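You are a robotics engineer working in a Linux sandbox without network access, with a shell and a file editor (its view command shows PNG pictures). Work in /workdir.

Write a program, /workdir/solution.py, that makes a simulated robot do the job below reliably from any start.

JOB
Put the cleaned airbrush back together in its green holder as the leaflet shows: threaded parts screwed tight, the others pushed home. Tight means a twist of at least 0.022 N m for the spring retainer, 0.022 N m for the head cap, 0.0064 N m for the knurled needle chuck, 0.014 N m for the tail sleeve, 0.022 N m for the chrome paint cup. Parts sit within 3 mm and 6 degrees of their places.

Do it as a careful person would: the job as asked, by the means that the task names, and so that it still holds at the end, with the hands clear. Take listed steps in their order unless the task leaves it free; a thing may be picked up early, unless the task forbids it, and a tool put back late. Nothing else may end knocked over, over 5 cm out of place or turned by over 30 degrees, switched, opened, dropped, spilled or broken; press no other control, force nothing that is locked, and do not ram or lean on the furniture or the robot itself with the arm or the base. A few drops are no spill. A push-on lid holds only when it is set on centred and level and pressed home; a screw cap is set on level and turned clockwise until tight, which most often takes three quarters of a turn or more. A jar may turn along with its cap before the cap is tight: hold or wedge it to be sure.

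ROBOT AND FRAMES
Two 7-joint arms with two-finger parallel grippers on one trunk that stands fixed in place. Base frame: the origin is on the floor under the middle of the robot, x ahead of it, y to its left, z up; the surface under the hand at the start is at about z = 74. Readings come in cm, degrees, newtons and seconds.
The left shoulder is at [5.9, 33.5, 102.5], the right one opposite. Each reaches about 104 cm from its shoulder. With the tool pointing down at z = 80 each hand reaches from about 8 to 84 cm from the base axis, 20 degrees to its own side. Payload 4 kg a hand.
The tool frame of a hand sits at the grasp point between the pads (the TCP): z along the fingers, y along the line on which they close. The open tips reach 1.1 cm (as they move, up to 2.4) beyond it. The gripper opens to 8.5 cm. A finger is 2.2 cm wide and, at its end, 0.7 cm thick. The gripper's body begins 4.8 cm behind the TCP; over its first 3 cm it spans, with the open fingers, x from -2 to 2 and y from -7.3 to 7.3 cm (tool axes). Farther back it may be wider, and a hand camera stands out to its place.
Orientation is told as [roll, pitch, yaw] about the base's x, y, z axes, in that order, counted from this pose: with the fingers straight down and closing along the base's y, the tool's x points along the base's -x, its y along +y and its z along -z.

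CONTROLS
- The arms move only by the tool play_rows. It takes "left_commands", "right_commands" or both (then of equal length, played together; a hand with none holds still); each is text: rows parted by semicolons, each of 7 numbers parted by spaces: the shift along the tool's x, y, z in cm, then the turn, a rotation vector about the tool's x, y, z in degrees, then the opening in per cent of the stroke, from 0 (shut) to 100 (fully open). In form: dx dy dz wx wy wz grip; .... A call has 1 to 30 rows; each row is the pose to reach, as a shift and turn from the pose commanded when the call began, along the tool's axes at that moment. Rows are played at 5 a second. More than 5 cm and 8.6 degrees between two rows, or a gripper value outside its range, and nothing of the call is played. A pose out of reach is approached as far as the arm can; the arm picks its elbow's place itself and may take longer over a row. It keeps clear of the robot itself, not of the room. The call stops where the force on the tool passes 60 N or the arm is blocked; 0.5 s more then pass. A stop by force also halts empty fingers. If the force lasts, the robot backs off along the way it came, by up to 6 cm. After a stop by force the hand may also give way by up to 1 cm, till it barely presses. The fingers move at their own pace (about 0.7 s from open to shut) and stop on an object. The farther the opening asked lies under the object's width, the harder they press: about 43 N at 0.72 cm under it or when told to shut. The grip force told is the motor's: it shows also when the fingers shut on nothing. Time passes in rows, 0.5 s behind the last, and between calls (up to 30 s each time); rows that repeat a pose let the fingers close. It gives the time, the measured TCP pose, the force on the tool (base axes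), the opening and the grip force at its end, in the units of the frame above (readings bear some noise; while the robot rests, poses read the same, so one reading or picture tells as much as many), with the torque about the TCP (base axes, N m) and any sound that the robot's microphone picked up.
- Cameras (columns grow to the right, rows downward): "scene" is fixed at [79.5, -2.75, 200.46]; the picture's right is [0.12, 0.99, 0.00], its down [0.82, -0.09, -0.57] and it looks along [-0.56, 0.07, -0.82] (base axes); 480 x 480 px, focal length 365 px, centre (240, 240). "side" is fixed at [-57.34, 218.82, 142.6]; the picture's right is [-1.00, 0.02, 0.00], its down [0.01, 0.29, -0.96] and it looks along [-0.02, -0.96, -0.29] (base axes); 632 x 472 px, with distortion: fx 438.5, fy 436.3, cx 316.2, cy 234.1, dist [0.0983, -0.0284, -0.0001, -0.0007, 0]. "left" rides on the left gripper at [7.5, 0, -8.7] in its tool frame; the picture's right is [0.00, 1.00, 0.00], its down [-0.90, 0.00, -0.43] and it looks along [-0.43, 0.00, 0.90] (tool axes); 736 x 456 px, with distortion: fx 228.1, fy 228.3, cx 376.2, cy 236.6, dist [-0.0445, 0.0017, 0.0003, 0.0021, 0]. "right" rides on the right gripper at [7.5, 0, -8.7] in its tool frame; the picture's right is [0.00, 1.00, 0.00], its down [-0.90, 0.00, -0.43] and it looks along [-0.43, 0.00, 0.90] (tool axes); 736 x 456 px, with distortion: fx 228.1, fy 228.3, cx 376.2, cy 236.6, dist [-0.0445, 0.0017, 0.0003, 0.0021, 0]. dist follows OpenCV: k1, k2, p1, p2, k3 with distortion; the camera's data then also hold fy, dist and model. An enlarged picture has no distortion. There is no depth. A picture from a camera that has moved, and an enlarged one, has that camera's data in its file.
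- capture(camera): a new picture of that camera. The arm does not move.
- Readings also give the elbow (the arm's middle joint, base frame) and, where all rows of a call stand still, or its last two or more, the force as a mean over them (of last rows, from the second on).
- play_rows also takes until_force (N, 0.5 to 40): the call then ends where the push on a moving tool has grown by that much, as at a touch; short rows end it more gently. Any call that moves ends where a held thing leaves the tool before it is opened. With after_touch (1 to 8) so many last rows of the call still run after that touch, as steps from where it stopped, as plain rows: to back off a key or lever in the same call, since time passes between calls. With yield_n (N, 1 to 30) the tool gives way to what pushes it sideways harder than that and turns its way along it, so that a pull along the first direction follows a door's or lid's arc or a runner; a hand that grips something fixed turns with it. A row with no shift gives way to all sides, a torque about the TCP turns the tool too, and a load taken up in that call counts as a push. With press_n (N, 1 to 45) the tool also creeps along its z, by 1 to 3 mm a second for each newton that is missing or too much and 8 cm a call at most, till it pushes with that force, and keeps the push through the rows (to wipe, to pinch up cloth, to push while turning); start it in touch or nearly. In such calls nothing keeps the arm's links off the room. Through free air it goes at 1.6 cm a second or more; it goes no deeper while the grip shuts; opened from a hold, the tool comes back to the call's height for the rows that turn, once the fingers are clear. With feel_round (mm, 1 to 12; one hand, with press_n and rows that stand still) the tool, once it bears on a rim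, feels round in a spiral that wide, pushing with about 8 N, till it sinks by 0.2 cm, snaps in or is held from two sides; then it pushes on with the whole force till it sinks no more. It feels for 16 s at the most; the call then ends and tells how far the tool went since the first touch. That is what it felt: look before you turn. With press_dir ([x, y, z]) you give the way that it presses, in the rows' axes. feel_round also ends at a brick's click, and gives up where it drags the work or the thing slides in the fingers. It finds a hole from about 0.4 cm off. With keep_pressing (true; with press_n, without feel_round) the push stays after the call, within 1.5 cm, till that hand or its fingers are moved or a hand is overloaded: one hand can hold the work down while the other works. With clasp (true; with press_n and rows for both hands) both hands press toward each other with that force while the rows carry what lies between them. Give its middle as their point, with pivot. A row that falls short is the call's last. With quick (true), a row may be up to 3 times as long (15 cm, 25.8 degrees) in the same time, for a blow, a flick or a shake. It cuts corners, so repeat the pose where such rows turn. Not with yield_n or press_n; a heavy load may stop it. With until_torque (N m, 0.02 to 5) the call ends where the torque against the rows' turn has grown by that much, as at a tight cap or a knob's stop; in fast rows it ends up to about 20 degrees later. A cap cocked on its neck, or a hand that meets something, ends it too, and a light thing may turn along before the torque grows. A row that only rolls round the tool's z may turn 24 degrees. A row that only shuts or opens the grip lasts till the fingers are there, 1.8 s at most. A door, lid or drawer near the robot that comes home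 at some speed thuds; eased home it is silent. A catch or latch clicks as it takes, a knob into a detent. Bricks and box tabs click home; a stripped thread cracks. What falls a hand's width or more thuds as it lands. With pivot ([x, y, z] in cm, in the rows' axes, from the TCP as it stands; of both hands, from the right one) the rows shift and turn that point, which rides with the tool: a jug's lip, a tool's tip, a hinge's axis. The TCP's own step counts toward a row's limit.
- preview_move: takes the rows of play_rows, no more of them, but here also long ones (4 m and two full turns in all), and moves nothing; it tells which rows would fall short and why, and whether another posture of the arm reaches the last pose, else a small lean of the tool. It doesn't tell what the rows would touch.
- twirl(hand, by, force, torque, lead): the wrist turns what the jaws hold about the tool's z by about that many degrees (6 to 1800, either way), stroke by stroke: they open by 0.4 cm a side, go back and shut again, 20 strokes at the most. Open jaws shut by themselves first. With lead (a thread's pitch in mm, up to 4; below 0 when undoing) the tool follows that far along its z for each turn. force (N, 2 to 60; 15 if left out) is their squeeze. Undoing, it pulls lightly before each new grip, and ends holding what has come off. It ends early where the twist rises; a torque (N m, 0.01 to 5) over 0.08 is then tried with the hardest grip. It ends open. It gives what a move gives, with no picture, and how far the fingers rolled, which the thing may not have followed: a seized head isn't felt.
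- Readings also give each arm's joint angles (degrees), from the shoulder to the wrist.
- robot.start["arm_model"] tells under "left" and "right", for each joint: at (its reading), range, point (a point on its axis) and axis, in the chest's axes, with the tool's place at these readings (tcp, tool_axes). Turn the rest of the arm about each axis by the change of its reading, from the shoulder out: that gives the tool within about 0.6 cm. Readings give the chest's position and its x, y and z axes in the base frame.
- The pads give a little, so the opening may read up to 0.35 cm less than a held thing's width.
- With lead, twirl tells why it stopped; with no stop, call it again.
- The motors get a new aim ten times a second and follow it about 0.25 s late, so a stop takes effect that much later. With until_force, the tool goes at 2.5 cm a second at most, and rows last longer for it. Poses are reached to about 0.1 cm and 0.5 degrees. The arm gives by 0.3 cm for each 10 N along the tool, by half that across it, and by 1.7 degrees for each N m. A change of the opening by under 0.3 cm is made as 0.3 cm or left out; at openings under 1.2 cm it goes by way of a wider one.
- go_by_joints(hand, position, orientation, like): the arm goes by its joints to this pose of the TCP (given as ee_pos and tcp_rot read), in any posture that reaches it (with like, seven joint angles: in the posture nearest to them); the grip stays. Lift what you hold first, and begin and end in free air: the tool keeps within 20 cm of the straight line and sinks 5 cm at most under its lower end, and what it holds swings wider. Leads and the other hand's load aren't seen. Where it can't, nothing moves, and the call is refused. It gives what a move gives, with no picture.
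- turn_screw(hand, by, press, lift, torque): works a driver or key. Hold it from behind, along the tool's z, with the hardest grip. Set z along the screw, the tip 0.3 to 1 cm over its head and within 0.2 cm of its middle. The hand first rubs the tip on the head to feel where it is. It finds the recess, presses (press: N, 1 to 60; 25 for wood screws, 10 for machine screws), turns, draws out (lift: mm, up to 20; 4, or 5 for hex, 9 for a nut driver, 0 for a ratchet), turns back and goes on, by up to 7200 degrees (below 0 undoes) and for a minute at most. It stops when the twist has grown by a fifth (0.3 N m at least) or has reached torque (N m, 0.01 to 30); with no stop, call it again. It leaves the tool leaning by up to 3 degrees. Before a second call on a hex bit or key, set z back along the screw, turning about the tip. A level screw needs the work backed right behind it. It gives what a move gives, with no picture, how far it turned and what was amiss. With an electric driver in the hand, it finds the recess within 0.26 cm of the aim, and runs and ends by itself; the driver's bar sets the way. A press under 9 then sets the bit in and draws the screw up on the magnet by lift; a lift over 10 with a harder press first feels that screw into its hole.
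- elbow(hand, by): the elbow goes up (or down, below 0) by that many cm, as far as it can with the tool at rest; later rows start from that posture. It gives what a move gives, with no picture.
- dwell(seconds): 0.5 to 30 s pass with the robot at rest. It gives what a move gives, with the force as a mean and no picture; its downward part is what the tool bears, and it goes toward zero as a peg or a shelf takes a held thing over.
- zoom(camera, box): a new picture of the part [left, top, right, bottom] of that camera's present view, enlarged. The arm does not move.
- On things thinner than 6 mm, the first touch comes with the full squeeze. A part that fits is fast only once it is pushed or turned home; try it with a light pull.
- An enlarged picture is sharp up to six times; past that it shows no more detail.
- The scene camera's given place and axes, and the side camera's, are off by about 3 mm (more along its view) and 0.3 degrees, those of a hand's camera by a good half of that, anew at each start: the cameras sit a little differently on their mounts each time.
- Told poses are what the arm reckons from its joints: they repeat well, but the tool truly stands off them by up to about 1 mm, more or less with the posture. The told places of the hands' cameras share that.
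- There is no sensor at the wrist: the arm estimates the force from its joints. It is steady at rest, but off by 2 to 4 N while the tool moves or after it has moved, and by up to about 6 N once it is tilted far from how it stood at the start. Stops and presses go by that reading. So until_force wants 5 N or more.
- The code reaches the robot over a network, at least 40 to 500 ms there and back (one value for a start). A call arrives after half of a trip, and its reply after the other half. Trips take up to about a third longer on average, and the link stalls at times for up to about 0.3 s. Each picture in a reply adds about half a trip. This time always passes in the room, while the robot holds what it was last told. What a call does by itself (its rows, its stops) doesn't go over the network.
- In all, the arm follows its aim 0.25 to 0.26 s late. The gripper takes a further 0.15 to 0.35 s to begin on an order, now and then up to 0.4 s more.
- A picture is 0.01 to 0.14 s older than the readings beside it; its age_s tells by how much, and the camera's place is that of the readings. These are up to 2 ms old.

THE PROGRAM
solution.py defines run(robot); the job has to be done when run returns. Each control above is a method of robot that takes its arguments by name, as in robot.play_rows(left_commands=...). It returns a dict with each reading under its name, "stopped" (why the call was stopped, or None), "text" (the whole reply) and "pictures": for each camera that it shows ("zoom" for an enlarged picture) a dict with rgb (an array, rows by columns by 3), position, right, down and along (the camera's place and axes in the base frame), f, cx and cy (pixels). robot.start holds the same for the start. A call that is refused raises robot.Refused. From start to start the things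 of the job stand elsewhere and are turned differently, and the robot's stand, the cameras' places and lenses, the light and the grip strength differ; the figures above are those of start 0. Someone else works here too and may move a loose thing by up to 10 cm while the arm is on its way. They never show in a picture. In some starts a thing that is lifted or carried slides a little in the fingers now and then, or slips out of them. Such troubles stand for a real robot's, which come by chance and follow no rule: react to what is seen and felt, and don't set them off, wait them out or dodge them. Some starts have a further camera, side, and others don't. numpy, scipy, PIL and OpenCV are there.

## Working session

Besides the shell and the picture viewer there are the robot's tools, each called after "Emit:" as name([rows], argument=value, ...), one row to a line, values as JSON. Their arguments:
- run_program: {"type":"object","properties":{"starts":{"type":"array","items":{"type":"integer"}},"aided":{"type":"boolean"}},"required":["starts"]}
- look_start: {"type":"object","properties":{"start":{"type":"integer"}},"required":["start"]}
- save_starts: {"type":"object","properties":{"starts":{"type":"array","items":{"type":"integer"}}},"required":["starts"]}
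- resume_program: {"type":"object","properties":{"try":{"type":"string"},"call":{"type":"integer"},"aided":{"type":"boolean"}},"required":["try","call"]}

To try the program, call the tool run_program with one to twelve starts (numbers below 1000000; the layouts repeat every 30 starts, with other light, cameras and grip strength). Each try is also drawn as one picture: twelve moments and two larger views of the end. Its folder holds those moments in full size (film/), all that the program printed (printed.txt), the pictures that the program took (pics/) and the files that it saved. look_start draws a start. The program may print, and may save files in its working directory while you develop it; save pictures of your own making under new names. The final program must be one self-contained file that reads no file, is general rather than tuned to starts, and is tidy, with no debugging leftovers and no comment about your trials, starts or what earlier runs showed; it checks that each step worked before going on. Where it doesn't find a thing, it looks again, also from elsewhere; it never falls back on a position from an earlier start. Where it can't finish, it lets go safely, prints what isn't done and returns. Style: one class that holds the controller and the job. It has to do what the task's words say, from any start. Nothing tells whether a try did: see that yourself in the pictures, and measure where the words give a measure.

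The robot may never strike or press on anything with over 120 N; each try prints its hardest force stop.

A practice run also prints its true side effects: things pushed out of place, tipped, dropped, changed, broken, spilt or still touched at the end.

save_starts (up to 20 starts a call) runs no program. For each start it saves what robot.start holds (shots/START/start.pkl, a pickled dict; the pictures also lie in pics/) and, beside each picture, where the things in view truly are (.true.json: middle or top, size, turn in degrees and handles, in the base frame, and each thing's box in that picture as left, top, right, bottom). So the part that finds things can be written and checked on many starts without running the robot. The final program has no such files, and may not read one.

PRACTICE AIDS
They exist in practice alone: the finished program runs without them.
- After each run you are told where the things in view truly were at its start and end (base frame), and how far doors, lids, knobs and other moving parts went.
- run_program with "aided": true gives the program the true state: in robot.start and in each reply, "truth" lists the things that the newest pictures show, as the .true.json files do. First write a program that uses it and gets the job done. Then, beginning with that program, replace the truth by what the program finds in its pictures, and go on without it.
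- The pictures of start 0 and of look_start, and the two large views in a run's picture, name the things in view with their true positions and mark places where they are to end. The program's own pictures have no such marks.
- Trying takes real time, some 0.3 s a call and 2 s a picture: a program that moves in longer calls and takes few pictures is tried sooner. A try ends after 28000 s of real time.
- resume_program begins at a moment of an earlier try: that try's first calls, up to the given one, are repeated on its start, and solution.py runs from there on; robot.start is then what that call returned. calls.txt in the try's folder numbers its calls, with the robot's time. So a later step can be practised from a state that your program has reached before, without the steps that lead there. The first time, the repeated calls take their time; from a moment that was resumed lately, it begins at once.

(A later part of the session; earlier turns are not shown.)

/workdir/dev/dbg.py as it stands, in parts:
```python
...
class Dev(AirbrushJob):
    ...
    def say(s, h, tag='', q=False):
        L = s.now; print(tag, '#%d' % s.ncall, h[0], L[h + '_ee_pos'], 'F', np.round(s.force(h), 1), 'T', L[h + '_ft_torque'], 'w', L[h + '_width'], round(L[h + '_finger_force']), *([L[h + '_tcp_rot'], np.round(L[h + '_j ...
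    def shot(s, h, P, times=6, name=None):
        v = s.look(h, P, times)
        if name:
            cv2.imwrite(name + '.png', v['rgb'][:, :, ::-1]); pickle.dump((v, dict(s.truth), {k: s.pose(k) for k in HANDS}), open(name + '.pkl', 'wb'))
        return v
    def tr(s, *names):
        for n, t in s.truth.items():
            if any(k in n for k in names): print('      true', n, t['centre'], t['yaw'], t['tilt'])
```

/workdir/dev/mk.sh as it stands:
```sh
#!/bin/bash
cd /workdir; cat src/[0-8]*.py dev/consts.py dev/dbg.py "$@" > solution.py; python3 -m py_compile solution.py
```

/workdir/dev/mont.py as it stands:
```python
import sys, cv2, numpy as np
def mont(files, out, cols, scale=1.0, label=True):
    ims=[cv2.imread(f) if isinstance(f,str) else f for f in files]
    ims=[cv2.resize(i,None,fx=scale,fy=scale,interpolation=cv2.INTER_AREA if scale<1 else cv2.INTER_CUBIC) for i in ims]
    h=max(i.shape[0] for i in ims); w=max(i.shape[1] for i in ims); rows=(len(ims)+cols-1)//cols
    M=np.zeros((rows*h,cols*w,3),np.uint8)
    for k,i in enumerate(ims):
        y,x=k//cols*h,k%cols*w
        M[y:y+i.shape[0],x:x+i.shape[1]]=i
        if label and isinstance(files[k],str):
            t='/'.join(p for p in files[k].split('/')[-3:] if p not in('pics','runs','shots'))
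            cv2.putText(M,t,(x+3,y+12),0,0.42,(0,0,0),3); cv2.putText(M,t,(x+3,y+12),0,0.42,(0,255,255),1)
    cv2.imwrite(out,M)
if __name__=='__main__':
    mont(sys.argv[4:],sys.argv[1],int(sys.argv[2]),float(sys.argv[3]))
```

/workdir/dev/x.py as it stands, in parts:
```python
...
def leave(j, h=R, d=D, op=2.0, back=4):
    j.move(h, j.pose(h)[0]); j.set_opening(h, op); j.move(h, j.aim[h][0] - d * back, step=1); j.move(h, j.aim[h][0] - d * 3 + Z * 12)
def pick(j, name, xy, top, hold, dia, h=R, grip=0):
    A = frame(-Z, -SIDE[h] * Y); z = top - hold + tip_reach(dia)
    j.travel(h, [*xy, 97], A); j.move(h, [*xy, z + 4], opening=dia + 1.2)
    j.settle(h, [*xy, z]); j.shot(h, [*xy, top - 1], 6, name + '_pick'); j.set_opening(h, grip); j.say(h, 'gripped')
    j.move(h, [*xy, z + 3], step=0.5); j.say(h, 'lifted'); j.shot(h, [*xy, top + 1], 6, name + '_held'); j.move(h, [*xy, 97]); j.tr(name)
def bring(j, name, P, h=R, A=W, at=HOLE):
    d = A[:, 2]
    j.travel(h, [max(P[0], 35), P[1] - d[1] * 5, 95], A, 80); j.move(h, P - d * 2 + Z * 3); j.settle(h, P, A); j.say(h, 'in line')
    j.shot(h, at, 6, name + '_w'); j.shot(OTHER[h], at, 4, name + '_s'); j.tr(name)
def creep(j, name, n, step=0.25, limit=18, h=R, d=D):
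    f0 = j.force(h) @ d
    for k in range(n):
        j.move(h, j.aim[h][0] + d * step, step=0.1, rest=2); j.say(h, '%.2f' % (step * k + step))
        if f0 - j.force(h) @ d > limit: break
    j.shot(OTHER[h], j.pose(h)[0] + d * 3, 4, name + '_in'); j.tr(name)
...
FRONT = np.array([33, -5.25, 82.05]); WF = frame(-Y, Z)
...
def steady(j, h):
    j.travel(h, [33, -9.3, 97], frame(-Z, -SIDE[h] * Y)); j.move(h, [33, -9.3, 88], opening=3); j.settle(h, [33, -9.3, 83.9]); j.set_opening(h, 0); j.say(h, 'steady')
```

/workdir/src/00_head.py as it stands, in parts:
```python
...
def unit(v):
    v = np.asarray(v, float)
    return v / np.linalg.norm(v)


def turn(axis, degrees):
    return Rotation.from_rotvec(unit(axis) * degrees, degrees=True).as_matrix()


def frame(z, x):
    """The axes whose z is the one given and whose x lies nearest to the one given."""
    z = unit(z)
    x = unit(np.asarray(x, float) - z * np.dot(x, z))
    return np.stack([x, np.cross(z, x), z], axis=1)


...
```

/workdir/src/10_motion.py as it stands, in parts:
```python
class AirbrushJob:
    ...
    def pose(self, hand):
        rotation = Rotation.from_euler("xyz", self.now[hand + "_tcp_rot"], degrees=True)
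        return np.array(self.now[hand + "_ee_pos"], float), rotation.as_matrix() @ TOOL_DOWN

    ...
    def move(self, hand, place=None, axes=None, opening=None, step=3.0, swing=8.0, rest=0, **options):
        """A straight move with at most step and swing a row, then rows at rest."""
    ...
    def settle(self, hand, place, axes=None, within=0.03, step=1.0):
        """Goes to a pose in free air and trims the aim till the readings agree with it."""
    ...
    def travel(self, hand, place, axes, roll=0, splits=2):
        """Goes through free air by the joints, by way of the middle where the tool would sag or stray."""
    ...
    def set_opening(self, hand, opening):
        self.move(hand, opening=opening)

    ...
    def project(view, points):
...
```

Emit:
resume_program(try="runs/024_start7", call=355, aided=true)

```text
start 7: the program crashed; ended at 861 s after 63 calls; force stops 0; side effects: ab body is still touched; ab trigger is still touched; picture: runs/026_start7/film.png
truly, at the start (base frame, cm): airbrush holder middle [43.0, -11.5, 78.5], turned -90.0 degrees; bare airbrush barrel middle [32.7, -11.8, 75.5], turned 0.0 degrees; return spring middle [46.5, -23.0, 77.0], turned -90.0 degrees; trigger button middle [32.5, -23.0, 77.1], turned -90.0 degrees; needle tube middle [39.5, -23.0, 77.1], turned -90.0 degrees; spring retainer middle [32.5, -30.0, 76.9], turned -90.0 degrees; brass nozzle middle [36.0, 0.0, 77.3], turned -90.0 degrees; head cap middle [44.0, 0.0, 77.2], turned -90.0 degrees; long needle middle [39.5, -36.9, 80.8], turned -90.0 degrees; knurled needle chuck middle [39.5, -30.0, 77.1], turned -90.0 degrees; tail sleeve middle [46.5, -30.0, 77.7], turned -90.0 degrees; chrome paint cup middle [41.3, 6.8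, 76.0], turned 75.0 degrees; paint cup lid middle [53.5, -14.4, 75.8], turned -143.0 degrees; airbrush board middle [42.0, -11.5, 76.7], turned -90.0 degrees; airbrush leaflet middle [70.2, -2.8, 87.3], turned -98.0 degrees; orange t-shirt middle [67.3, -65.2, 77.6], its own corners (two of the hem, then the upper outer ends) [[67.8, -73.1, 74.5], [66.9, -65.9, 74.5], [77.1, -60.2, 74.5], [59.6, -70.7, 74.5]], the middle of its top edge [69.6, -56.8, 74.9], 21% lying open
truly, at the end (base frame, cm): airbrush holder middle [33.0, -9.9, 78.5], turned -90.0 degrees; bare airbrush barrel middle [33.0, -9.4, 80.6], turned 179.0 degrees; trigger button middle [32.9, -9.8, 83.3], turned -91.0 degrees; needle tube middle [32.9, -12.5, 82.1], turned 3.0 degrees; spring retainer middle [32.9, -13.1, 82.1], turned 0.0 degrees; brass nozzle middle [31.9, -3.5, 75.2], turned 153.0 degrees; head cap middle [44.0, 0.0, 77.2], turned -90.0 degrees; tail sleeve middle [46.5, -30.0, 77.7], turned -90.0 degrees; chrome paint cup middle [41.3, 6.9, 76.1], turned 76.0 degrees; paint cup lid middle [53.5, -14.5, 75.8], turned -143.0 degrees; airbrush board middle [42.0, -11.5, 76.7], turned -90.0 degrees; airbrush leaflet middle [70.2, -2.8, 87.3], turned -98.0 degrees
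      true airbrush holder [33.1, -9.9, 78.5] -90.0 0
      true bare airbrush barrel [33.0, -9.4, 80.6] 152.0 90
gripped #45 l [36.01, 0.08, 79.59] F [ 0.1 -0.2  1.8] T [0.17, 0.06, -0.01] w 0.47 42
lifted #46 l [36.12, -0.03, 82.42] F [ 0.3  0.4 -1.1] T [0.14, 0.02, -0.17] w 0.31 38
      true brass nozzle [36.1, 0.0, 94.3] -90.0 0
steady #60 r [33.21, -9.25, 83.92] F [-0.   1.3 -0.7] T [-0.4, -0.54, -0.04] w 1.27 44
   >> 63 heard: thud | stopped (left hand): the held thing left the tool; the commanded pose is now the measured one
Traceback (most recent call last):
  File "solution.py", line 370, in run
    bring(j, 'nozzle', FRONT + Y * (0.5 + 0.65 + 2.42), L, WF, FRONT)
    ~~~~~^^^^^^^^^^^^^^^^^^^^^^^^^^^^^^^^^^^^^^^^^^^^^^^^^^^^^^^^^^^^
  File "solution.py", line 333, in bring
    j.travel(h, [max(P[0], 35), P[1] - d[1] * 5, 95], A, 80); j.move(h, P - d * 2 + Z * 3); j.settle(h, P, A); j.say(h, 'in line')
    ~~~~~~~~^^^^^^^^^^^^^^^^^^^^^^^^^^^^^^^^^^^^^^^^^^^^^^^^
  File "solution.py", line 231, in travel
    self.travel(hand, place, axes, roll, splits - 1)
    ~~~~~~~~~~~^^^^^^^^^^^^^^^^^^^^^^^^^^^^^^^^^^^^^
  File "solution.py", line 233, in travel
    self.hop(hand, posture, (place, axes))
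    ~~~~~~~~^^^^^^^^^^^^^^^^^^^^^^^^^^^^^^
  File "solution.py", line 216, in hop
    raise Trouble(reply["stopped"])
<run_path>.Trouble: stopped (left hand): the held thing left the tool; the commanded pose is now the measured one
```

```bash
cd /workdir; d=runs/026_start7; python3 dev/mont.py v/a.png 3 0.7 $d/noz_a.png $d/noz_b.png $d/cap_b.png $d/nozzle_pick.png $d/nozzle_held.png; tail -24 $d/calls.txt | tr '\n' ';'
```

```text
395 821.2 s play_rows;396 822.6 s play_rows;397 824.0 s play_rows;398 825.3 s play_rows;399 825.6 s zoom;400 827.5 s play_rows;401 829.5 s play_rows;402 829.8 s zoom;403 831.9 s play_rows;404 834.4 s go_by_joints;405 837.0 s go_by_joints;406 838.5 s play_rows;407 840.6 s play_rows;408 842.0 s play_rows;409 843.4 s play_rows;410 844.8 s play_rows;411 846.2 s play_rows;412 847.5 s play_rows;413 849.0 s play_rows;414 850.4 s play_rows;415 851.9 s play_rows;416 854.2 s go_by_joints;417 857.0 s go_by_joints;418 861.1 s go_by_joints;
```

View /workdir/v/a.png

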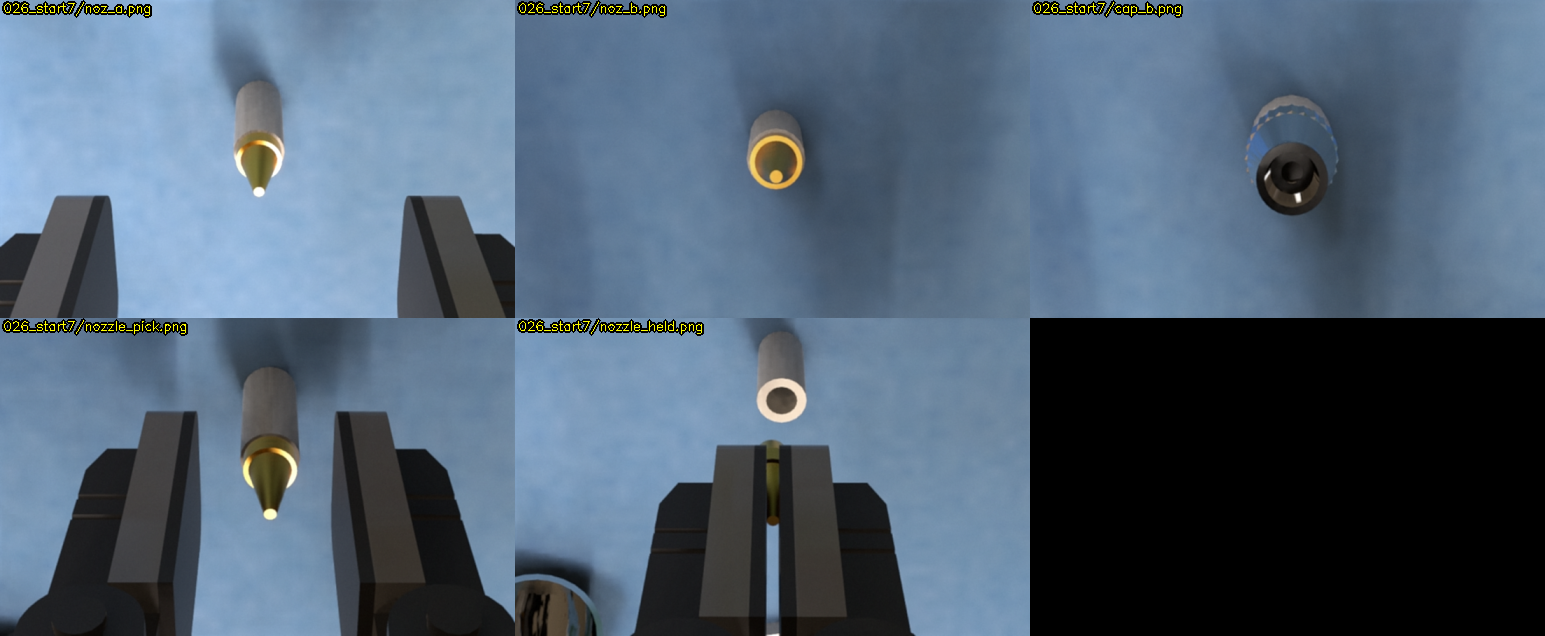

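```bash
cd /workdir; cat > dev/off.py <<'E'
import glob, os, sys
os.chdir('/workdir'); sys.path.insert(0, 'dev')
exec(''.join(open(f).read() for f in sorted(glob.glob('src/[0-8]*.py')) + ['dev/consts.py', 'dev/dbg.py']))
from mont import mont
J = Dev(types.SimpleNamespace(start=pickle.load(open('shots/0/start.pkl', 'rb'))))
def load(f): return pickle.load(open(f + '.pkl', 'rb'))
def ray(v, px): return unit(v['axes'] @ np.r_[(np.array(px, float) - v['centre']) / v['focal'], 1])
def circles(v, base, axis, prof, scale=2, box=None, col=(0, 0, 255)):
    im = cv2.resize(v['rgb'][:, :, ::-1], None, fx=scale, fy=scale, interpolation=cv2.INTER_CUBIC); A = frame(axis, [0.3, 0.5, 0.81])
    t = np.radians(np.arange(0, 360, 10))
    for h, r in prof:
        for p in J.project(v, np.array(base) + A[:, 2] * h + r * (np.outer(np.cos(t), A[:, 0]) + np.outer(np.sin(t), A[:, 1]))):
            cv2.circle(im, tuple(int(round((x + .5) * scale - .5)) for x in p), 1, col, -1)
    return im if box is None else im[box[1] * scale:box[3] * scale, box[0] * scale:box[2] * scale]
E
cat > dev/k2.py <<'E'
exec(open('/workdir/dev/off.py').read())
d='runs/026_start7/'
v=load(d+'nozzle_pick')[0]; w=load(d+'noz_b')[0]; u=load(d+'nozzle_held')[0]
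def tri(a,pa,b,pb):
    ra,rb=ray(a,pa),ray(b,pb); t=np.linalg.lstsq(np.c_[ra,-rb],b['place']-a['place'],rcond=None)[0]; return a['place']+ra*t[0],b['place']+rb*t[1]
print(tri(v,(385.5,280),w,(373,252)))
P=tri(v,(385.5,280),w,(373,252))[0]
prof=[(0,.08),(-1.0,.28),(-1.0,.35),(-1.3,.35),(-1.3,.39),(74.9-78.2,.39)]
mont([circles(x,P,Z,prof,3,(300,10,460,310)) for x in (v,w,u)],'v/a.png',3)
E
python3 dev/k2.py
```

```text
(array([35.98, -0.  , 78.17]), array([35.96, -0.  , 78.17]))
```

View /workdir/v/a.png

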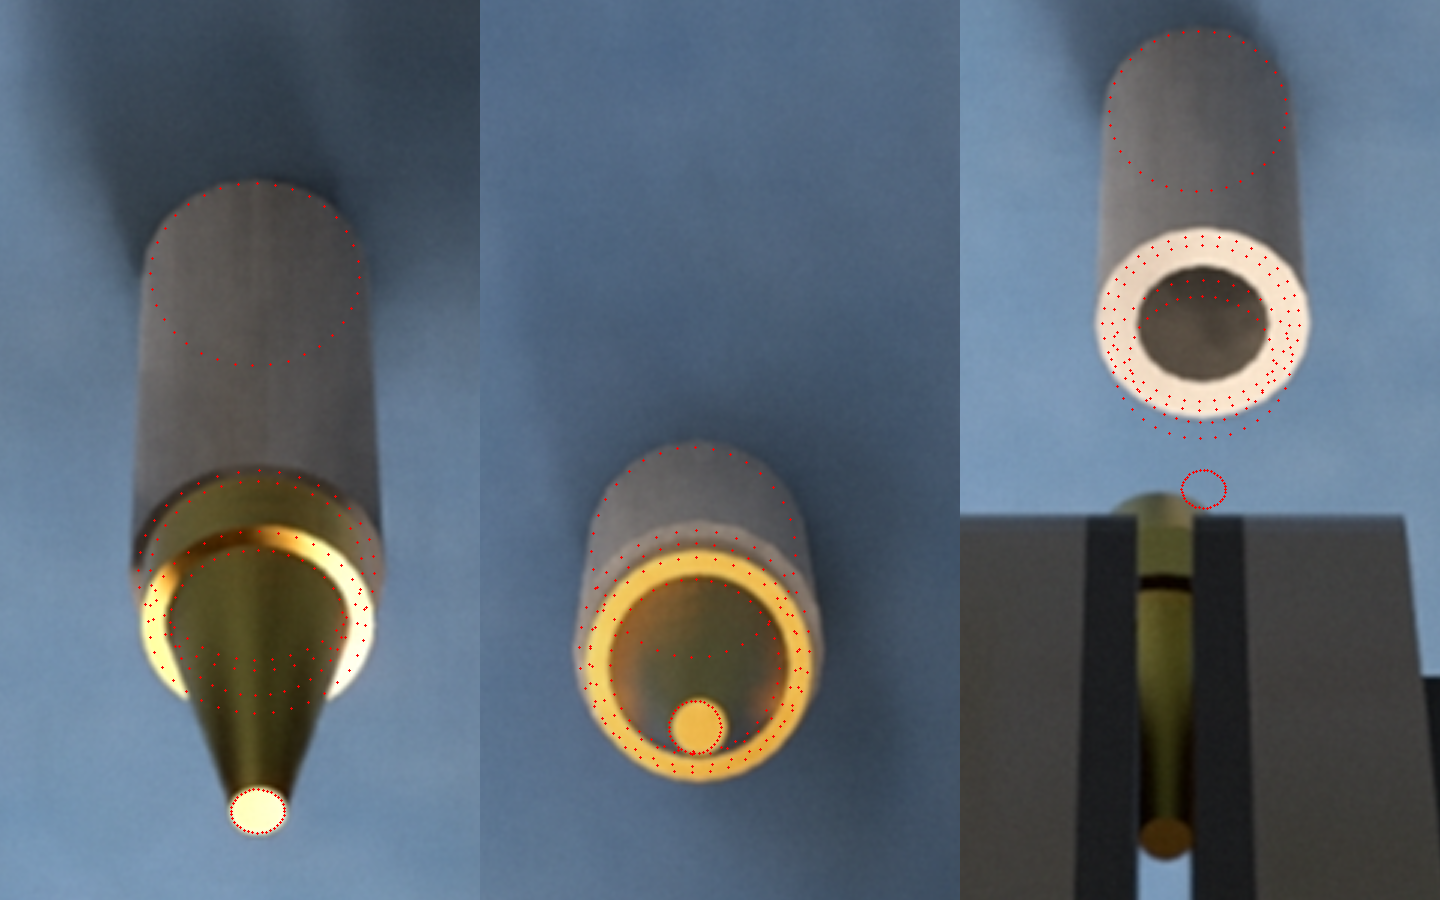

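```bash
cd /workdir; cat > dev/e1.py <<'E'
def run(robot):
    j = Dev(robot); j.opening = {L: 1.9, R: 2}
    for z, op in ((79.33, 0.55), (79.2, 0.55), (79.05, 0.55), (79.2, 0.3), (79.2, 0)):
        j.settle(L, [35.98, 0, z]); j.say(L, f'--- {z} {op}')
        j.set_opening(L, op); j.move(L, rest=3); j.say(L, 'grip')
        j.move(L, j.aim[L][0] + Z * 0.4, step=0.1, rest=4); j.say(L, 'lift'); j.shot(L, [36, 0, 77.5], 6, f'a{z}_{op}'); j.tr('nozzle')
        j.move(L, j.aim[L][0] - Z * 0.4, step=0.1); j.set_opening(L, 1.9)
E
dev/mk.sh dev/x.py dev/e1.py
```

```text
(no output)
```

Emit:
resume_program(try="runs/026_start7", call=398, aided=true)

```text
start 7: the program ran to its end; ended at 929 s after 70 calls; force stops 0; side effects: none; picture: runs/027_start7/film.png
truly, at the start (base frame, cm): airbrush holder middle [43.0, -11.5, 78.5], turned -90.0 degrees; bare airbrush barrel middle [32.7, -11.8, 75.5], turned 0.0 degrees; return spring middle [46.5, -23.0, 77.0], turned -90.0 degrees; trigger button middle [32.5, -23.0, 77.1], turned -90.0 degrees; needle tube middle [39.5, -23.0, 77.1], turned -90.0 degrees; spring retainer middle [32.5, -30.0, 76.9], turned -90.0 degrees; brass nozzle middle [36.0, 0.0, 77.3], turned -90.0 degrees; head cap middle [44.0, 0.0, 77.2], turned -90.0 degrees; long needle middle [39.5, -36.9, 80.8], turned -90.0 degrees; knurled needle chuck middle [39.5, -30.0, 77.1], turned -90.0 degrees; tail sleeve middle [46.5, -30.0, 77.7], turned -90.0 degrees; chrome paint cup middle [41.3, 6.8, 76.0], turned 75.0 degrees; paint cup lid middle [53.5, -14.4, 75.8], turned -143.0 degrees; airbrush board middle [42.0, -11.5, 76.7], turned -90.0 degrees; airbrush leaflet middle [70.2, -2.8, 87.3], turned -98.0 degrees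; orange t-shirt middle [67.3, -65.2, 77.6], its own corners (two of the hem, then the upper outer ends) [[67.8, -73.1, 74.5], [66.9, -65.9, 74.5], [77.1, -60.2, 74.5], [59.6, -70.7, 74.5]], the middle of its top edge [69.6, -56.8, 74.9], 21% lying open
truly, at the end (base frame, cm): airbrush holder middle [33.1, -9.9, 78.5], turned -90.0 degrees; bare airbrush barrel middle [33.0, -9.4, 80.6], turned 152.0 degrees; trigger button middle [33.0, -9.8, 83.3], turned -91.0 degrees; needle tube middle [33.0, -12.5, 82.1], turned 175.0 degrees; spring retainer middle [33.0, -13.1, 82.1], turned 0.0 degrees; brass nozzle middle [36.0, -0.1, 77.3], turned -89.0 degrees; head cap middle [44.0, 0.0, 77.2], turned -90.0 degrees; knurled needle chuck middle [39.5, -30.0, 77.1], turned -90.0 degrees; tail sleeve middle [46.5, -30.0, 77.7], turned -90.0 degrees; chrome paint cup middle [41.3, 6.9, 76.1], turned 76.0 degrees; paint cup lid middle [53.5, -14.5, 75.8], turned -143.0 degrees; airbrush board middle [42.0, -11.5, 76.7], turned -90.0 degrees; airbrush leaflet middle [70.2, -2.8, 87.3], turned -98.0 degrees
--- 79.33 0.55 #8 l [35.97, 0.01, 79.4] F [ 0.7  0.3 -0.1] T [0.16, 0.26, -0.14] w 1.89 0
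grip #10 l [36.0, 0.03, 79.56] F [0.1 0.4 3.7] T [0.28, 0.1, -0.06] w 0.47 1
lift #11 l [35.97, 0.02, 79.76] F [-0.7  0.2  1.1] T [0.09, 0.07, -0.07] w 0.47 0
      true brass nozzle [36.0, 0.0, 77.4] -90.0 0
--- 79.2 0.55 #22 l [35.98, 0.09, 79.15] F [-1.  -1.6  0.3] T [0.42, -0.05, -0.08] w 1.89 0
grip #24 l [36.0, 0.07, 79.26] F [-1.1 -0.4  2. ] T [0.3, 0.13, -0.09] w 0.68 38
lift #25 l [35.95, 0.01, 79.61] F [-0.3  0.2  0.4] T [0.25, 0.18, -0.13] w 0.68 37
      true brass nozzle [36.0, -0.1, 77.7] -90.0 0
--- 79.05 0.55 #36 l [35.99, 0.05, 79.03] F [-0.   0.2  0.7] T [0.12, -0.07, -0.13] w 1.89 0
grip #38 l [35.98, 0.05, 79.03] F [-0.   0.1  0.6] T [0.1, -0.1, -0.17] w 0.78 22
lift #39 l [35.99, 0.05, 79.1] F [ 1.  -1.  -9.9] T [0.13, -0.08, -0.18] w 0.78 22
      true brass nozzle [36.0, -0.1, 77.3] -90.0 0
--- 79.2 0.3 #50 l [35.95, -0.01, 79.19] F [ 0.7 -0.3  0.9] T [0.1, 0.19, -0.27] w 1.89 0
grip #52 l [36.0, -0.01, 79.27] F [ 0.3 -0.6  1.7] T [0.13, 0.09, -0.26] w 0.68 40
lift #53 l [35.95, 0.04, 79.62] F [-0.2  0.3  0.7] T [0.08, 0.09, -0.37] w 0.68 40
      true brass nozzle [36.0, 0.0, 77.7] -89.0 0
--- 79.2 0 #64 l [35.97, -0.03, 79.19] F [-1.5 -0.2  0.3] T [0.16, -0.17, -0.21] w 1.89 0
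grip #66 l [35.99, -0.04, 79.3] F [-0.3  0.6  3.3] T [0.07, -0.14, -0.2] w 0.68 43
lift #67 l [35.95, 0.01, 79.63] F [-0.5  0.3  0.1] T [0.17, -0.05, -0.15] w 0.68 44
      true brass nozzle [35.9, 0.0, 77.7] -89.0 0
```

```bash
cd /workdir; cat > dev/e1.py <<'E'
def run(robot):
    j = Dev(robot); j.opening = {L: 0.3, R: 2}
    j.move(L, j.aim[L][0] + Z * 3, step=0.5); j.shot(L, j.pose(L)[0] - Z * 2.4, 6, 'held'); j.move(L, [36, 0, 97])
    j.travel(L, [40, 20, 97], frame(-Z, -Y)); j.say(L)
    steady(j, R)
    bring(j, 'nozzle', FRONT + Y * (0.5 + 0.65 + 2.42), L, WF, FRONT)
    for a in (45, -45):
        j.settle(L, j.pose(L)[0], turn(Y, a) @ WF); j.shot(L, FRONT, 6, f'w{a}'); j.shot(R, FRONT, 6, f's{a}')
    j.settle(L, j.pose(L)[0], WF); j.shot(R, FRONT, 6, f's0')
E
dev/mk.sh dev/x.py dev/e1.py
```

```text
(no output)
```

Emit:
resume_program(try="runs/027_start7", call=451, aided=true)

```text
start 7: the program ran to its end; ended at 987 s after 54 calls; force stops 0; side effects: ab body is still touched; ab trigger is still touched; ab nozzle is still touched; picture: runs/028_start7/film.png
truly, at the start (base frame, cm): airbrush holder middle [43.0, -11.5, 78.5], turned -90.0 degrees; bare airbrush barrel middle [32.7, -11.8, 75.5], turned 0.0 degrees; return spring middle [46.5, -23.0, 77.0], turned -90.0 degrees; trigger button middle [32.5, -23.0, 77.1], turned -90.0 degrees; needle tube middle [39.5, -23.0, 77.1], turned -90.0 degrees; spring retainer middle [32.5, -30.0, 76.9], turned -90.0 degrees; brass nozzle middle [36.0, 0.0, 77.3], turned -90.0 degrees; head cap middle [44.0, 0.0, 77.2], turned -90.0 degrees; long needle middle [39.5, -36.9, 80.8], turned -90.0 degrees; knurled needle chuck middle [39.5, -30.0, 77.1], turned -90.0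 degrees; tail sleeve middle [46.5, -30.0, 77.7], turned -90.0 degrees; chrome paint cup middle [41.3, 6.8, 76.0], turned 75.0 degrees; paint cup lid middle [53.5, -14.4, 75.8], turned -143.0 degrees; airbrush board middle [42.0, -11.5, 76.7], turned -90.0 degrees; airbrush leaflet middle [70.2, -2.8, 87.3], turned -98.0 degrees; orange t-shirt middle [67.3, -65.2, 77.6], its own corners (two of the hem, then the upper outer ends) [[67.8, -73.1, 74.5], [66.9, -65.9, 74.5], [77.1, -60.2, 74.5], [59.6, -70.7, 74.5]], the middle of its top edge [69.6, -56.8, 74.9], 21% lying open
truly, at the end (base frame, cm): airbrush holder middle [33.0, -9.9, 78.5], turned -90.0 degrees; bare airbrush barrel middle [32.9, -9.4, 80.6], turned 172.0 degrees; trigger button middle [32.9, -9.9, 83.3], turned -91.0 degrees; needle tube middle [32.9, -12.5, 82.1], turned -11.0 degrees; spring retainer middle [32.9, -13.1, 82.1], turned -2.0 degrees; brass nozzle middle [32.9, -3.5, 82.0], turned -155.0 degrees; head cap middle [43.9, 0.0, 77.2], turned -90.0 degrees; tail sleeve middle [46.4, -30.0, 77.7], turned -90.0 degrees; chrome paint cup middle [41.2, 6.9, 76.1], turned 77.0 degrees; paint cup lid middle [53.4, -14.5, 75.8], turned -143.0 degrees; airbrush board middle [41.9, -11.5, 76.7], turned -90.0 degrees; airbrush leaflet middle [70.2, -2.8, 87.3], turned -98.0 degrees
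 #4 l [39.96, 20.06, 97.03] F [ 0.3 -1.1 -0.3] T [0.33, 0.11, -0.04] w 0.68 40
steady #15 r [33.21, -9.26, 83.97] F [-1.2  1.  -1. ] T [-0.35, -0.59, -0.02] w 1.27 44
in line #27 l [32.99, -1.59, 81.97] F [2.4 6.8 0.1] T [0.28, -0.02, -0.52] w 0.68 39
      true brass nozzle [33.0, -3.5, 82.0] -89.0 90
```

```bash
cd /workdir; d=runs/028_start7; python3 dev/mont.py v/a.png 3 0.7 $d/held.png $d/nozzle_w.png $d/nozzle_s.png $d/w45.png $d/w-45.png $d/s45.png $d/s-45.png $d/s0.png; tail -1 $d/calls.txt
```

```text
505 986.9 s zoom
```

View /workdir/v/a.png

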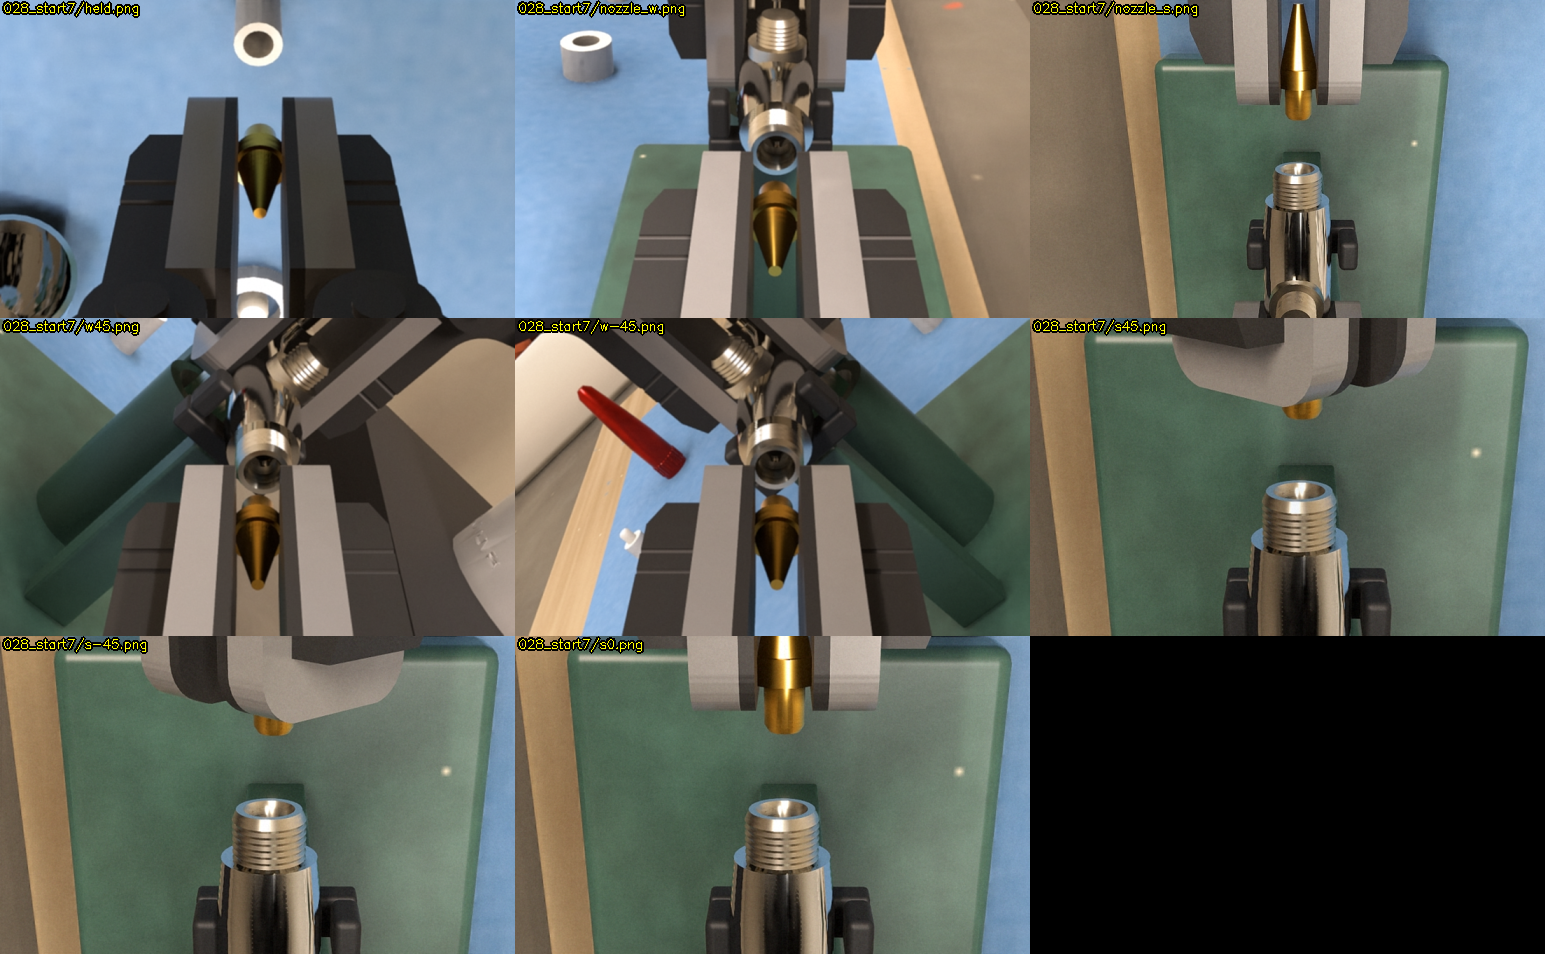

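```bash
cd /workdir; cat > dev/e1.py <<'E'
def run(robot):
    j = Dev(robot); j.opening = {L: 0.3, R: 0}
    creep(j, 'nozzle', 14, 0.2, 16, L, -Y)
    j.move(L, j.pose(L)[0]); j.set_opening(L, 2); j.move(L, j.aim[L][0] + Y * 2, step=0.5, rest=2); j.shot(R, FRONT + Y * 0.5, 6, 'noz_free'); j.tr('nozzle', 'barrel')
    leave(j, L, -Y)
    pick(j, 'cap', (44, 0), 78.4, 2.1, 1.2, h=L)
    bring(j, 'cap', FRONT + Y * (1.3 + 0.5 + 0.2 + 2.42), L, WF, FRONT)
    creep(j, 'cap', 14, 0.25, 8, L, -Y)
E
dev/mk.sh dev/x.py dev/e1.py
```

```text
(no output)
```

Emit:
resume_program(try="runs/028_start7", call=505, aided=true)

```text
start 7: the program ran to its end; ended at 1074 s after 52 calls; force stops 0; side effects: ab body is still touched; ab trigger is still touched; ab head is still touched; picture: runs/029_start7/film.png
truly, at the start (base frame, cm): airbrush holder middle [43.0, -11.5, 78.5], turned -90.0 degrees; bare airbrush barrel middle [32.7, -11.8, 75.5], turned 0.0 degrees; return spring middle [46.5, -23.0, 77.0], turned -90.0 degrees; trigger button middle [32.5, -23.0, 77.1], turned -90.0 degrees; needle tube middle [39.5, -23.0, 77.1], turned -90.0 degrees; spring retainer middle [32.5, -30.0, 76.9], turned -90.0 degrees; brass nozzle middle [36.0, 0.0, 77.3], turned -90.0 degrees; head cap middle [44.0, 0.0, 77.2], turned -90.0 degrees; long needle middle [39.5, -36.9, 80.8], turned -90.0 degrees; knurled needle chuck middle [39.5, -30.0, 77.1], turned -90.0 degrees; tail sleeve middle [46.5, -30.0, 77.7], turned -90.0 degrees; chrome paint cup middle [41.3, 6.8, 76.0], turned 75.0 degrees; paint cup lid middle [53.5, -14.4, 75.8], turned -143.0 degrees; airbrush board middle [42.0, -11.5, 76.7], turned -90.0 degrees; airbrush leaflet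 middle [70.2, -2.8, 87.3], turned -98.0 degrees; orange t-shirt middle [67.3, -65.2, 77.6], its own corners (two of the hem, then the upper outer ends) [[67.8, -73.1, 74.5], [66.9, -65.9, 74.5], [77.1, -60.2, 74.5], [59.6, -70.7, 74.5]], the middle of its top edge [69.6, -56.8, 74.9], 21% lying open
truly, at the end (base frame, cm): airbrush holder middle [32.9, -10.0, 78.5], turned -90.0 degrees; bare airbrush barrel middle [32.8, -9.6, 80.6], turned 176.0 degrees; trigger button middle [32.8, -10.1, 83.3], turned -91.0 degrees; needle tube middle [32.8, -12.7, 82.1], turned 164.0 degrees; spring retainer middle [32.8, -13.3, 82.1], turned -1.0 degrees; brass nozzle middle [32.8, -4.7, 82.0], turned 97.0 degrees; head cap middle [32.9, -3.7, 82.0], turned 89.0 degrees; tail sleeve middle [46.4, -30.0, 77.7], turned -90.0 degrees; chrome paint cup middle [41.2, 6.9, 76.1], turned 77.0 degrees; paint cup lid middle [53.4, -14.4, 75.8], turned -143.0 degrees; airbrush board middle [41.9, -11.5, 76.7], turned -90.0 degrees; airbrush leaflet middle [70.2, -2.8, 87.3], turned -98.0 degrees
0.20 #1 l [33.0, -1.83, 82.02] F [3.3 6.4 0.9] T [0.35, 0.07, -0.74] w 0.68 39
0.40 #2 l [33.0, -2.03, 82.03] F [3.3 6.5 1. ] T [0.37, 0.04, -0.68] w 0.68 39
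0.60 #3 l [32.99, -2.24, 82.03] F [ 3.1  5.9 -0.4] T [0.19, 0.07, -0.63] w 0.68 40
0.80 #4 l [32.93, -2.39, 81.99] F [1.6 8.  0.8] T [0.54, 0.02, -0.65] w 0.68 40
1.00 #5 l [32.93, -2.47, 82.01] F [ 1.  10.2  0.5] T [0.45, 0.03, -0.62] w 0.68 39
1.20 #6 l [32.94, -2.54, 82.02] F [-0.1 12.7  0.7] T [0.35, 0.04, -0.73] w 0.68 40
1.40 #7 l [32.93, -2.59, 82.03] F [ 0.2 15.2  0.8] T [0.27, 0.03, -0.66] w 0.68 40
1.60 #8 l [32.95, -2.63, 82.03] F [-0.6 18.5  1.6] T [0.34, 0.0, -0.63] w 0.68 39
1.80 #9 l [32.99, -2.79, 82.01] F [-0.  21.3  2.8] T [0.43, -0.01, -0.8] w 0.68 40
2.00 #10 l [32.99, -2.88, 82.03] F [-0.4 23.2  3.8] T [0.52, -0.02, -0.74] w 0.68 40
      true brass nozzle [33.0, -4.8, 82.0] 92.0 91
      true bare airbrush barrel [32.9, -9.6, 80.6] 168.0 90
      true brass nozzle [32.9, -4.7, 82.0] 95.0 91
gripped #27 l [43.99, -0.04, 78.73] F [-0.3 -0.3  0.6] T [0.25, 0.29, -0.07] w 1.15 44
lifted #28 l [43.97, -0.02, 81.7] F [0.5 1.3 0.2] T [-0.02, 0.0, -0.15] w 1.15 44
      true head cap [44.0, 0.0, 95.5] -90.0 0
in line #42 l [32.97, -0.85, 82.05] F [4.  6.6 0.8] T [0.49, 0.09, -0.82] w 1.15 44
      true head cap [33.0, -2.3, 82.0] 129.0 90
0.25 #45 l [32.99, -1.15, 82.06] F [2.6 6.6 0.2] T [0.28, -0.05, -0.59] w 1.15 44
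0.50 #46 l [33.0, -1.31, 82.05] F [2.7 6.4 0.8] T [0.48, -0.12, -0.74] w 1.15 44
0.75 #47 l [33.0, -1.54, 82.0] F [3.2 6.6 0.3] T [0.36, -0.14, -0.8] w 1.15 43
1.00 #48 l [33.02, -1.86, 82.0] F [2.3 6.2 0.6] T [0.35, -0.15, -0.68] w 1.15 44
1.25 #49 l [33.01, -2.07, 82.01] F [2.6 7.  1.3] T [0.53, -0.24, -0.9] w 1.15 43
1.50 #50 l [33.01, -2.18, 82.0] F [ 2.  11.6  1.8] T [0.53, -0.22, -0.94] w 1.15 43
1.75 #51 l [32.91, -2.26, 82.04] F [ 0.3 16.2  2.8] T [0.58, -0.21, -0.82] w 1.15 44
      true head cap [32.9, -3.7, 82.0] 89.0 90
```

```bash
cd /workdir; d=runs/029_start7; python3 dev/mont.py v/a.png 3 0.7 $d/nozzle_in.png $d/noz_free.png $d/cap_pick.png $d/cap_held.png $d/cap_w.png $d/cap_s.png $d/cap_in.png; tail -1 $d/calls.txt
```

```text
557 1073.2 s zoom
```

View /workdir/v/a.png

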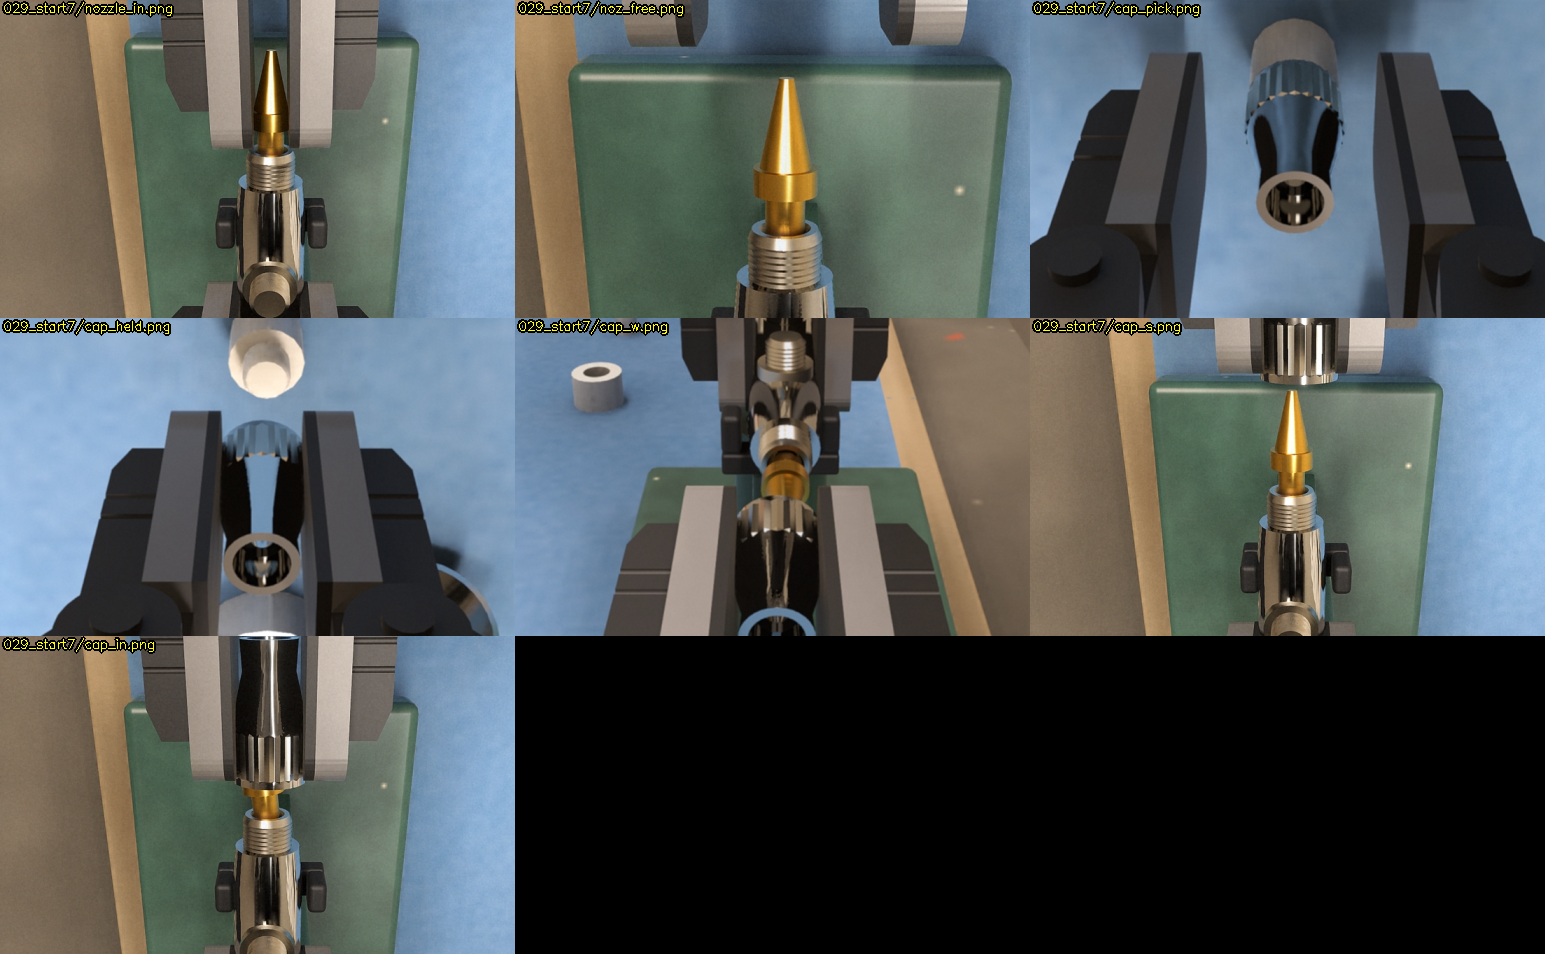

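```bash
cd /workdir; cat > dev/e1.py <<'E'
def run(robot):
    j = Dev(robot); j.opening = {L: 0.3, R: 0}
    j.move(L, j.aim[L][0] + Y * 0.15, rest=2); j.say(L, 'eased'); P = j.pose(L)[0]
    j.set_opening(L, 1.6); j.move(L, j.aim[L][0] + Y * 0.9, step=0.5, rest=2); j.set_opening(L, 0.5); j.move(L, rest=2); j.say(L, 'narrow'); j.shot(R, FRONT + Y * 0.5, 6, 'narrow')
    creep(j, 'nozzle', 14, 0.2, 16, L, -Y)
    j.move(L, j.aim[L][0] + Y * 2, step=0.3, rest=2); j.shot(R, FRONT + Y * 0.5, 6, 'noz_free'); j.tr('nozzle', 'barrel')
    leave(j, L, -Y)
    pick(j, 'cap', (44, 0), 78.4, 1.9, 1.2, h=L)
    bring(j, 'cap', FRONT + Y * (1.3 + 0.5 + 0.2 + 2.42), L, WF, FRONT)
    creep(j, 'cap', 14, 0.25, 7, L, -Y)
E
dev/mk.sh dev/x.py dev/e1.py
```

```text
(no output)
```

Emit:
resume_program(try="runs/029_start7", call=511, aided=true)

```text
start 7: the program ran to its end; ended at 1087 s after 53 calls; force stops 0; side effects: ab body is still touched; ab trigger is still touched; ab head is still touched; picture: runs/030_start7/film.png
truly, at the start (base frame, cm): airbrush holder middle [43.0, -11.5, 78.5], turned -90.0 degrees; bare airbrush barrel middle [32.7, -11.8, 75.5], turned 0.0 degrees; return spring middle [46.5, -23.0, 77.0], turned -90.0 degrees; trigger button middle [32.5, -23.0, 77.1], turned -90.0 degrees; needle tube middle [39.5, -23.0, 77.1], turned -90.0 degrees; spring retainer middle [32.5, -30.0, 76.9], turned -90.0 degrees; brass nozzle middle [36.0, 0.0, 77.3], turned -90.0 degrees; head cap middle [44.0, 0.0, 77.2], turned -90.0 degrees; long needle middle [39.5, -36.9, 80.8], turned -90.0 degrees; knurled needle chuck middle [39.5, -30.0, 77.1], turned -90.0 degrees; tail sleeve middle [46.5, -30.0, 77.7], turned -90.0 degrees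; chrome paint cup middle [41.3, 6.8, 76.0], turned 75.0 degrees; paint cup lid middle [53.5, -14.4, 75.8], turned -143.0 degrees; airbrush board middle [42.0, -11.5, 76.7], turned -90.0 degrees; airbrush leaflet middle [70.2, -2.8, 87.3], turned -98.0 degrees; orange t-shirt middle [67.3, -65.2, 77.6], its own corners (two of the hem, then the upper outer ends) [[67.8, -73.1, 74.5], [66.9, -65.9, 74.5], [77.1, -60.2, 74.5], [59.6, -70.7, 74.5]], the middle of its top edge [69.6, -56.8, 74.9], 21% lying open
truly, at the end (base frame, cm): airbrush holder middle [32.9, -10.0, 78.5], turned -90.0 degrees; bare airbrush barrel middle [32.8, -9.6, 80.6], turned -176.0 degrees; trigger button middle [32.8, -10.0, 83.3], turned -91.0 degrees; needle tube middle [32.8, -12.7, 82.1], turned 133.0 degrees; spring retainer middle [32.8, -13.3, 82.1], turned 1.0 degrees; brass nozzle middle [33.2, -2.3, 75.2], turned -156.0 degrees; head cap middle [33.1, -4.3, 82.0], turned -59.0 degrees; knurled needle chuck middle [39.4, -30.0, 77.1], turned -90.0 degrees; tail sleeve middle [46.4, -30.0, 77.7], turned -90.0 degrees; chrome paint cup middle [41.2, 6.9, 76.1], turned 77.0 degrees; paint cup lid middle [53.4, -14.4, 75.8], turned -143.0 degrees; airbrush board middle [41.9, -11.5, 76.7], turned -90.0 degrees; airbrush leaflet middle [70.2, -2.8, 87.3], turned -98.0 degrees
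eased #1 l [32.95, -2.56, 82.02] F [ 1.1  9.3 -0.1] T [0.36, 0.07, -0.71] w 0.68 40
narrow #5 l [32.99, -1.74, 82.01] F [2.7 5.1 1.1] T [0.49, -0.09, -0.66] w 0.4 0
0.20 #7 l [33.0, -1.93, 82.01] F [3.1 6.1 1.5] T [0.53, 0.01, -0.67] w 0.4 5
0.40 #8 l [33.01, -1.97, 82.0] F [2.8 9.7 1.8] T [0.48, 0.0, -0.66] w 0.4 6
0.60 #9 l [32.99, -2.04, 81.95] F [ 3.4 11.2  1.1] T [0.54, -0.03, -0.71] w 0.43 6
0.80 #10 l [32.97, -2.2, 81.93] F [ 2.5 14.8  0.4] T [0.46, 0.01, -0.7] w 0.47 6
1.00 #11 l [32.94, -2.24, 81.95] F [ 1.5 17.3 -0.2] T [0.47, -0.01, -0.71] w 0.53 7
1.20 #12 l [33.03, -2.4, 81.93] F [ 1.8 18.3  0. ] T [0.45, 0.04, -0.69] w 0.59 8
1.40 #13 l [33.02, -2.48, 81.94] F [ 1.5 20.9  0.7] T [0.4, 0.05, -0.81] w 0.65 8
1.60 #14 l [33.05, -2.67, 81.89] F [ 2.2 22.   1.1] T [0.31, 0.04, -0.73] w 0.71 20
      true brass nozzle [33.1, -4.8, 81.9] 83.0 101
      true bare airbrush barrel [32.9, -9.5, 80.6] 173.0 90
      true brass nozzle [33.0, -3.5, 82.0] 109.0 91
gripped #33 l [43.98, 0.01, 78.89] F [-0.1 -0.6 -0. ] T [0.3, 0.05, -0.07] w 1.15 44
lifted #34 l [44.01, 0.01, 81.95] F [0.  0.2 0.4] T [0.17, -0.09, -0.15] w 1.15 44
      true head cap [44.0, 0.0, 95.4] -90.0 0
in line #41 l [32.99, -0.85, 82.03] F [2.6 6.4 0.8] T [0.36, -0.12, -0.69] w 1.15 44
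      true head cap [33.0, -2.5, 82.0] -65.0 90
0.25 #44 l [33.0, -1.04, 82.03] F [3.6 6.3 1. ] T [0.47, -0.14, -0.76] w 1.15 44
0.50 #45 l [32.98, -1.34, 82.03] F [2.8 7.1 0.2] T [0.39, -0.08, -0.68] w 1.15 43
0.75 #46 l [32.97, -1.54, 82.04] F [3.3 7.2 0.3] T [0.35, -0.04, -0.73] w 1.15 44
1.00 #47 l [33.01, -1.84, 82.02] F [3.4 5.8 0.6] T [0.41, 0.03, -0.82] w 1.15 44
1.25 #48 l [33.04, -2.03, 82.03] F [ 3.6  6.4 -0.2] T [0.39, -0.03, -0.84] w 1.15 44
1.50 #49 l [33.02, -2.28, 82.02] F [2.9 7.  0.1] T [0.41, -0.01, -0.81] w 1.15 44
1.75 #50 l [33.01, -2.59, 82.02] F [3.4 6.5 0.9] T [0.41, -0.05, -0.88] w 1.15 44
2.00 #51 l [33.02, -2.63, 82.02] F [ 3.  10.3  1.1] T [0.34, -0.04, -0.95] w 1.15 44
2.25 #52 l [33.07, -2.67, 82.02] F [ 1.8 15.7  0.5] T [0.35, -0.02, -0.85] w 1.15 44
      true head cap [33.1, -4.3, 82.0] -59.0 90
```

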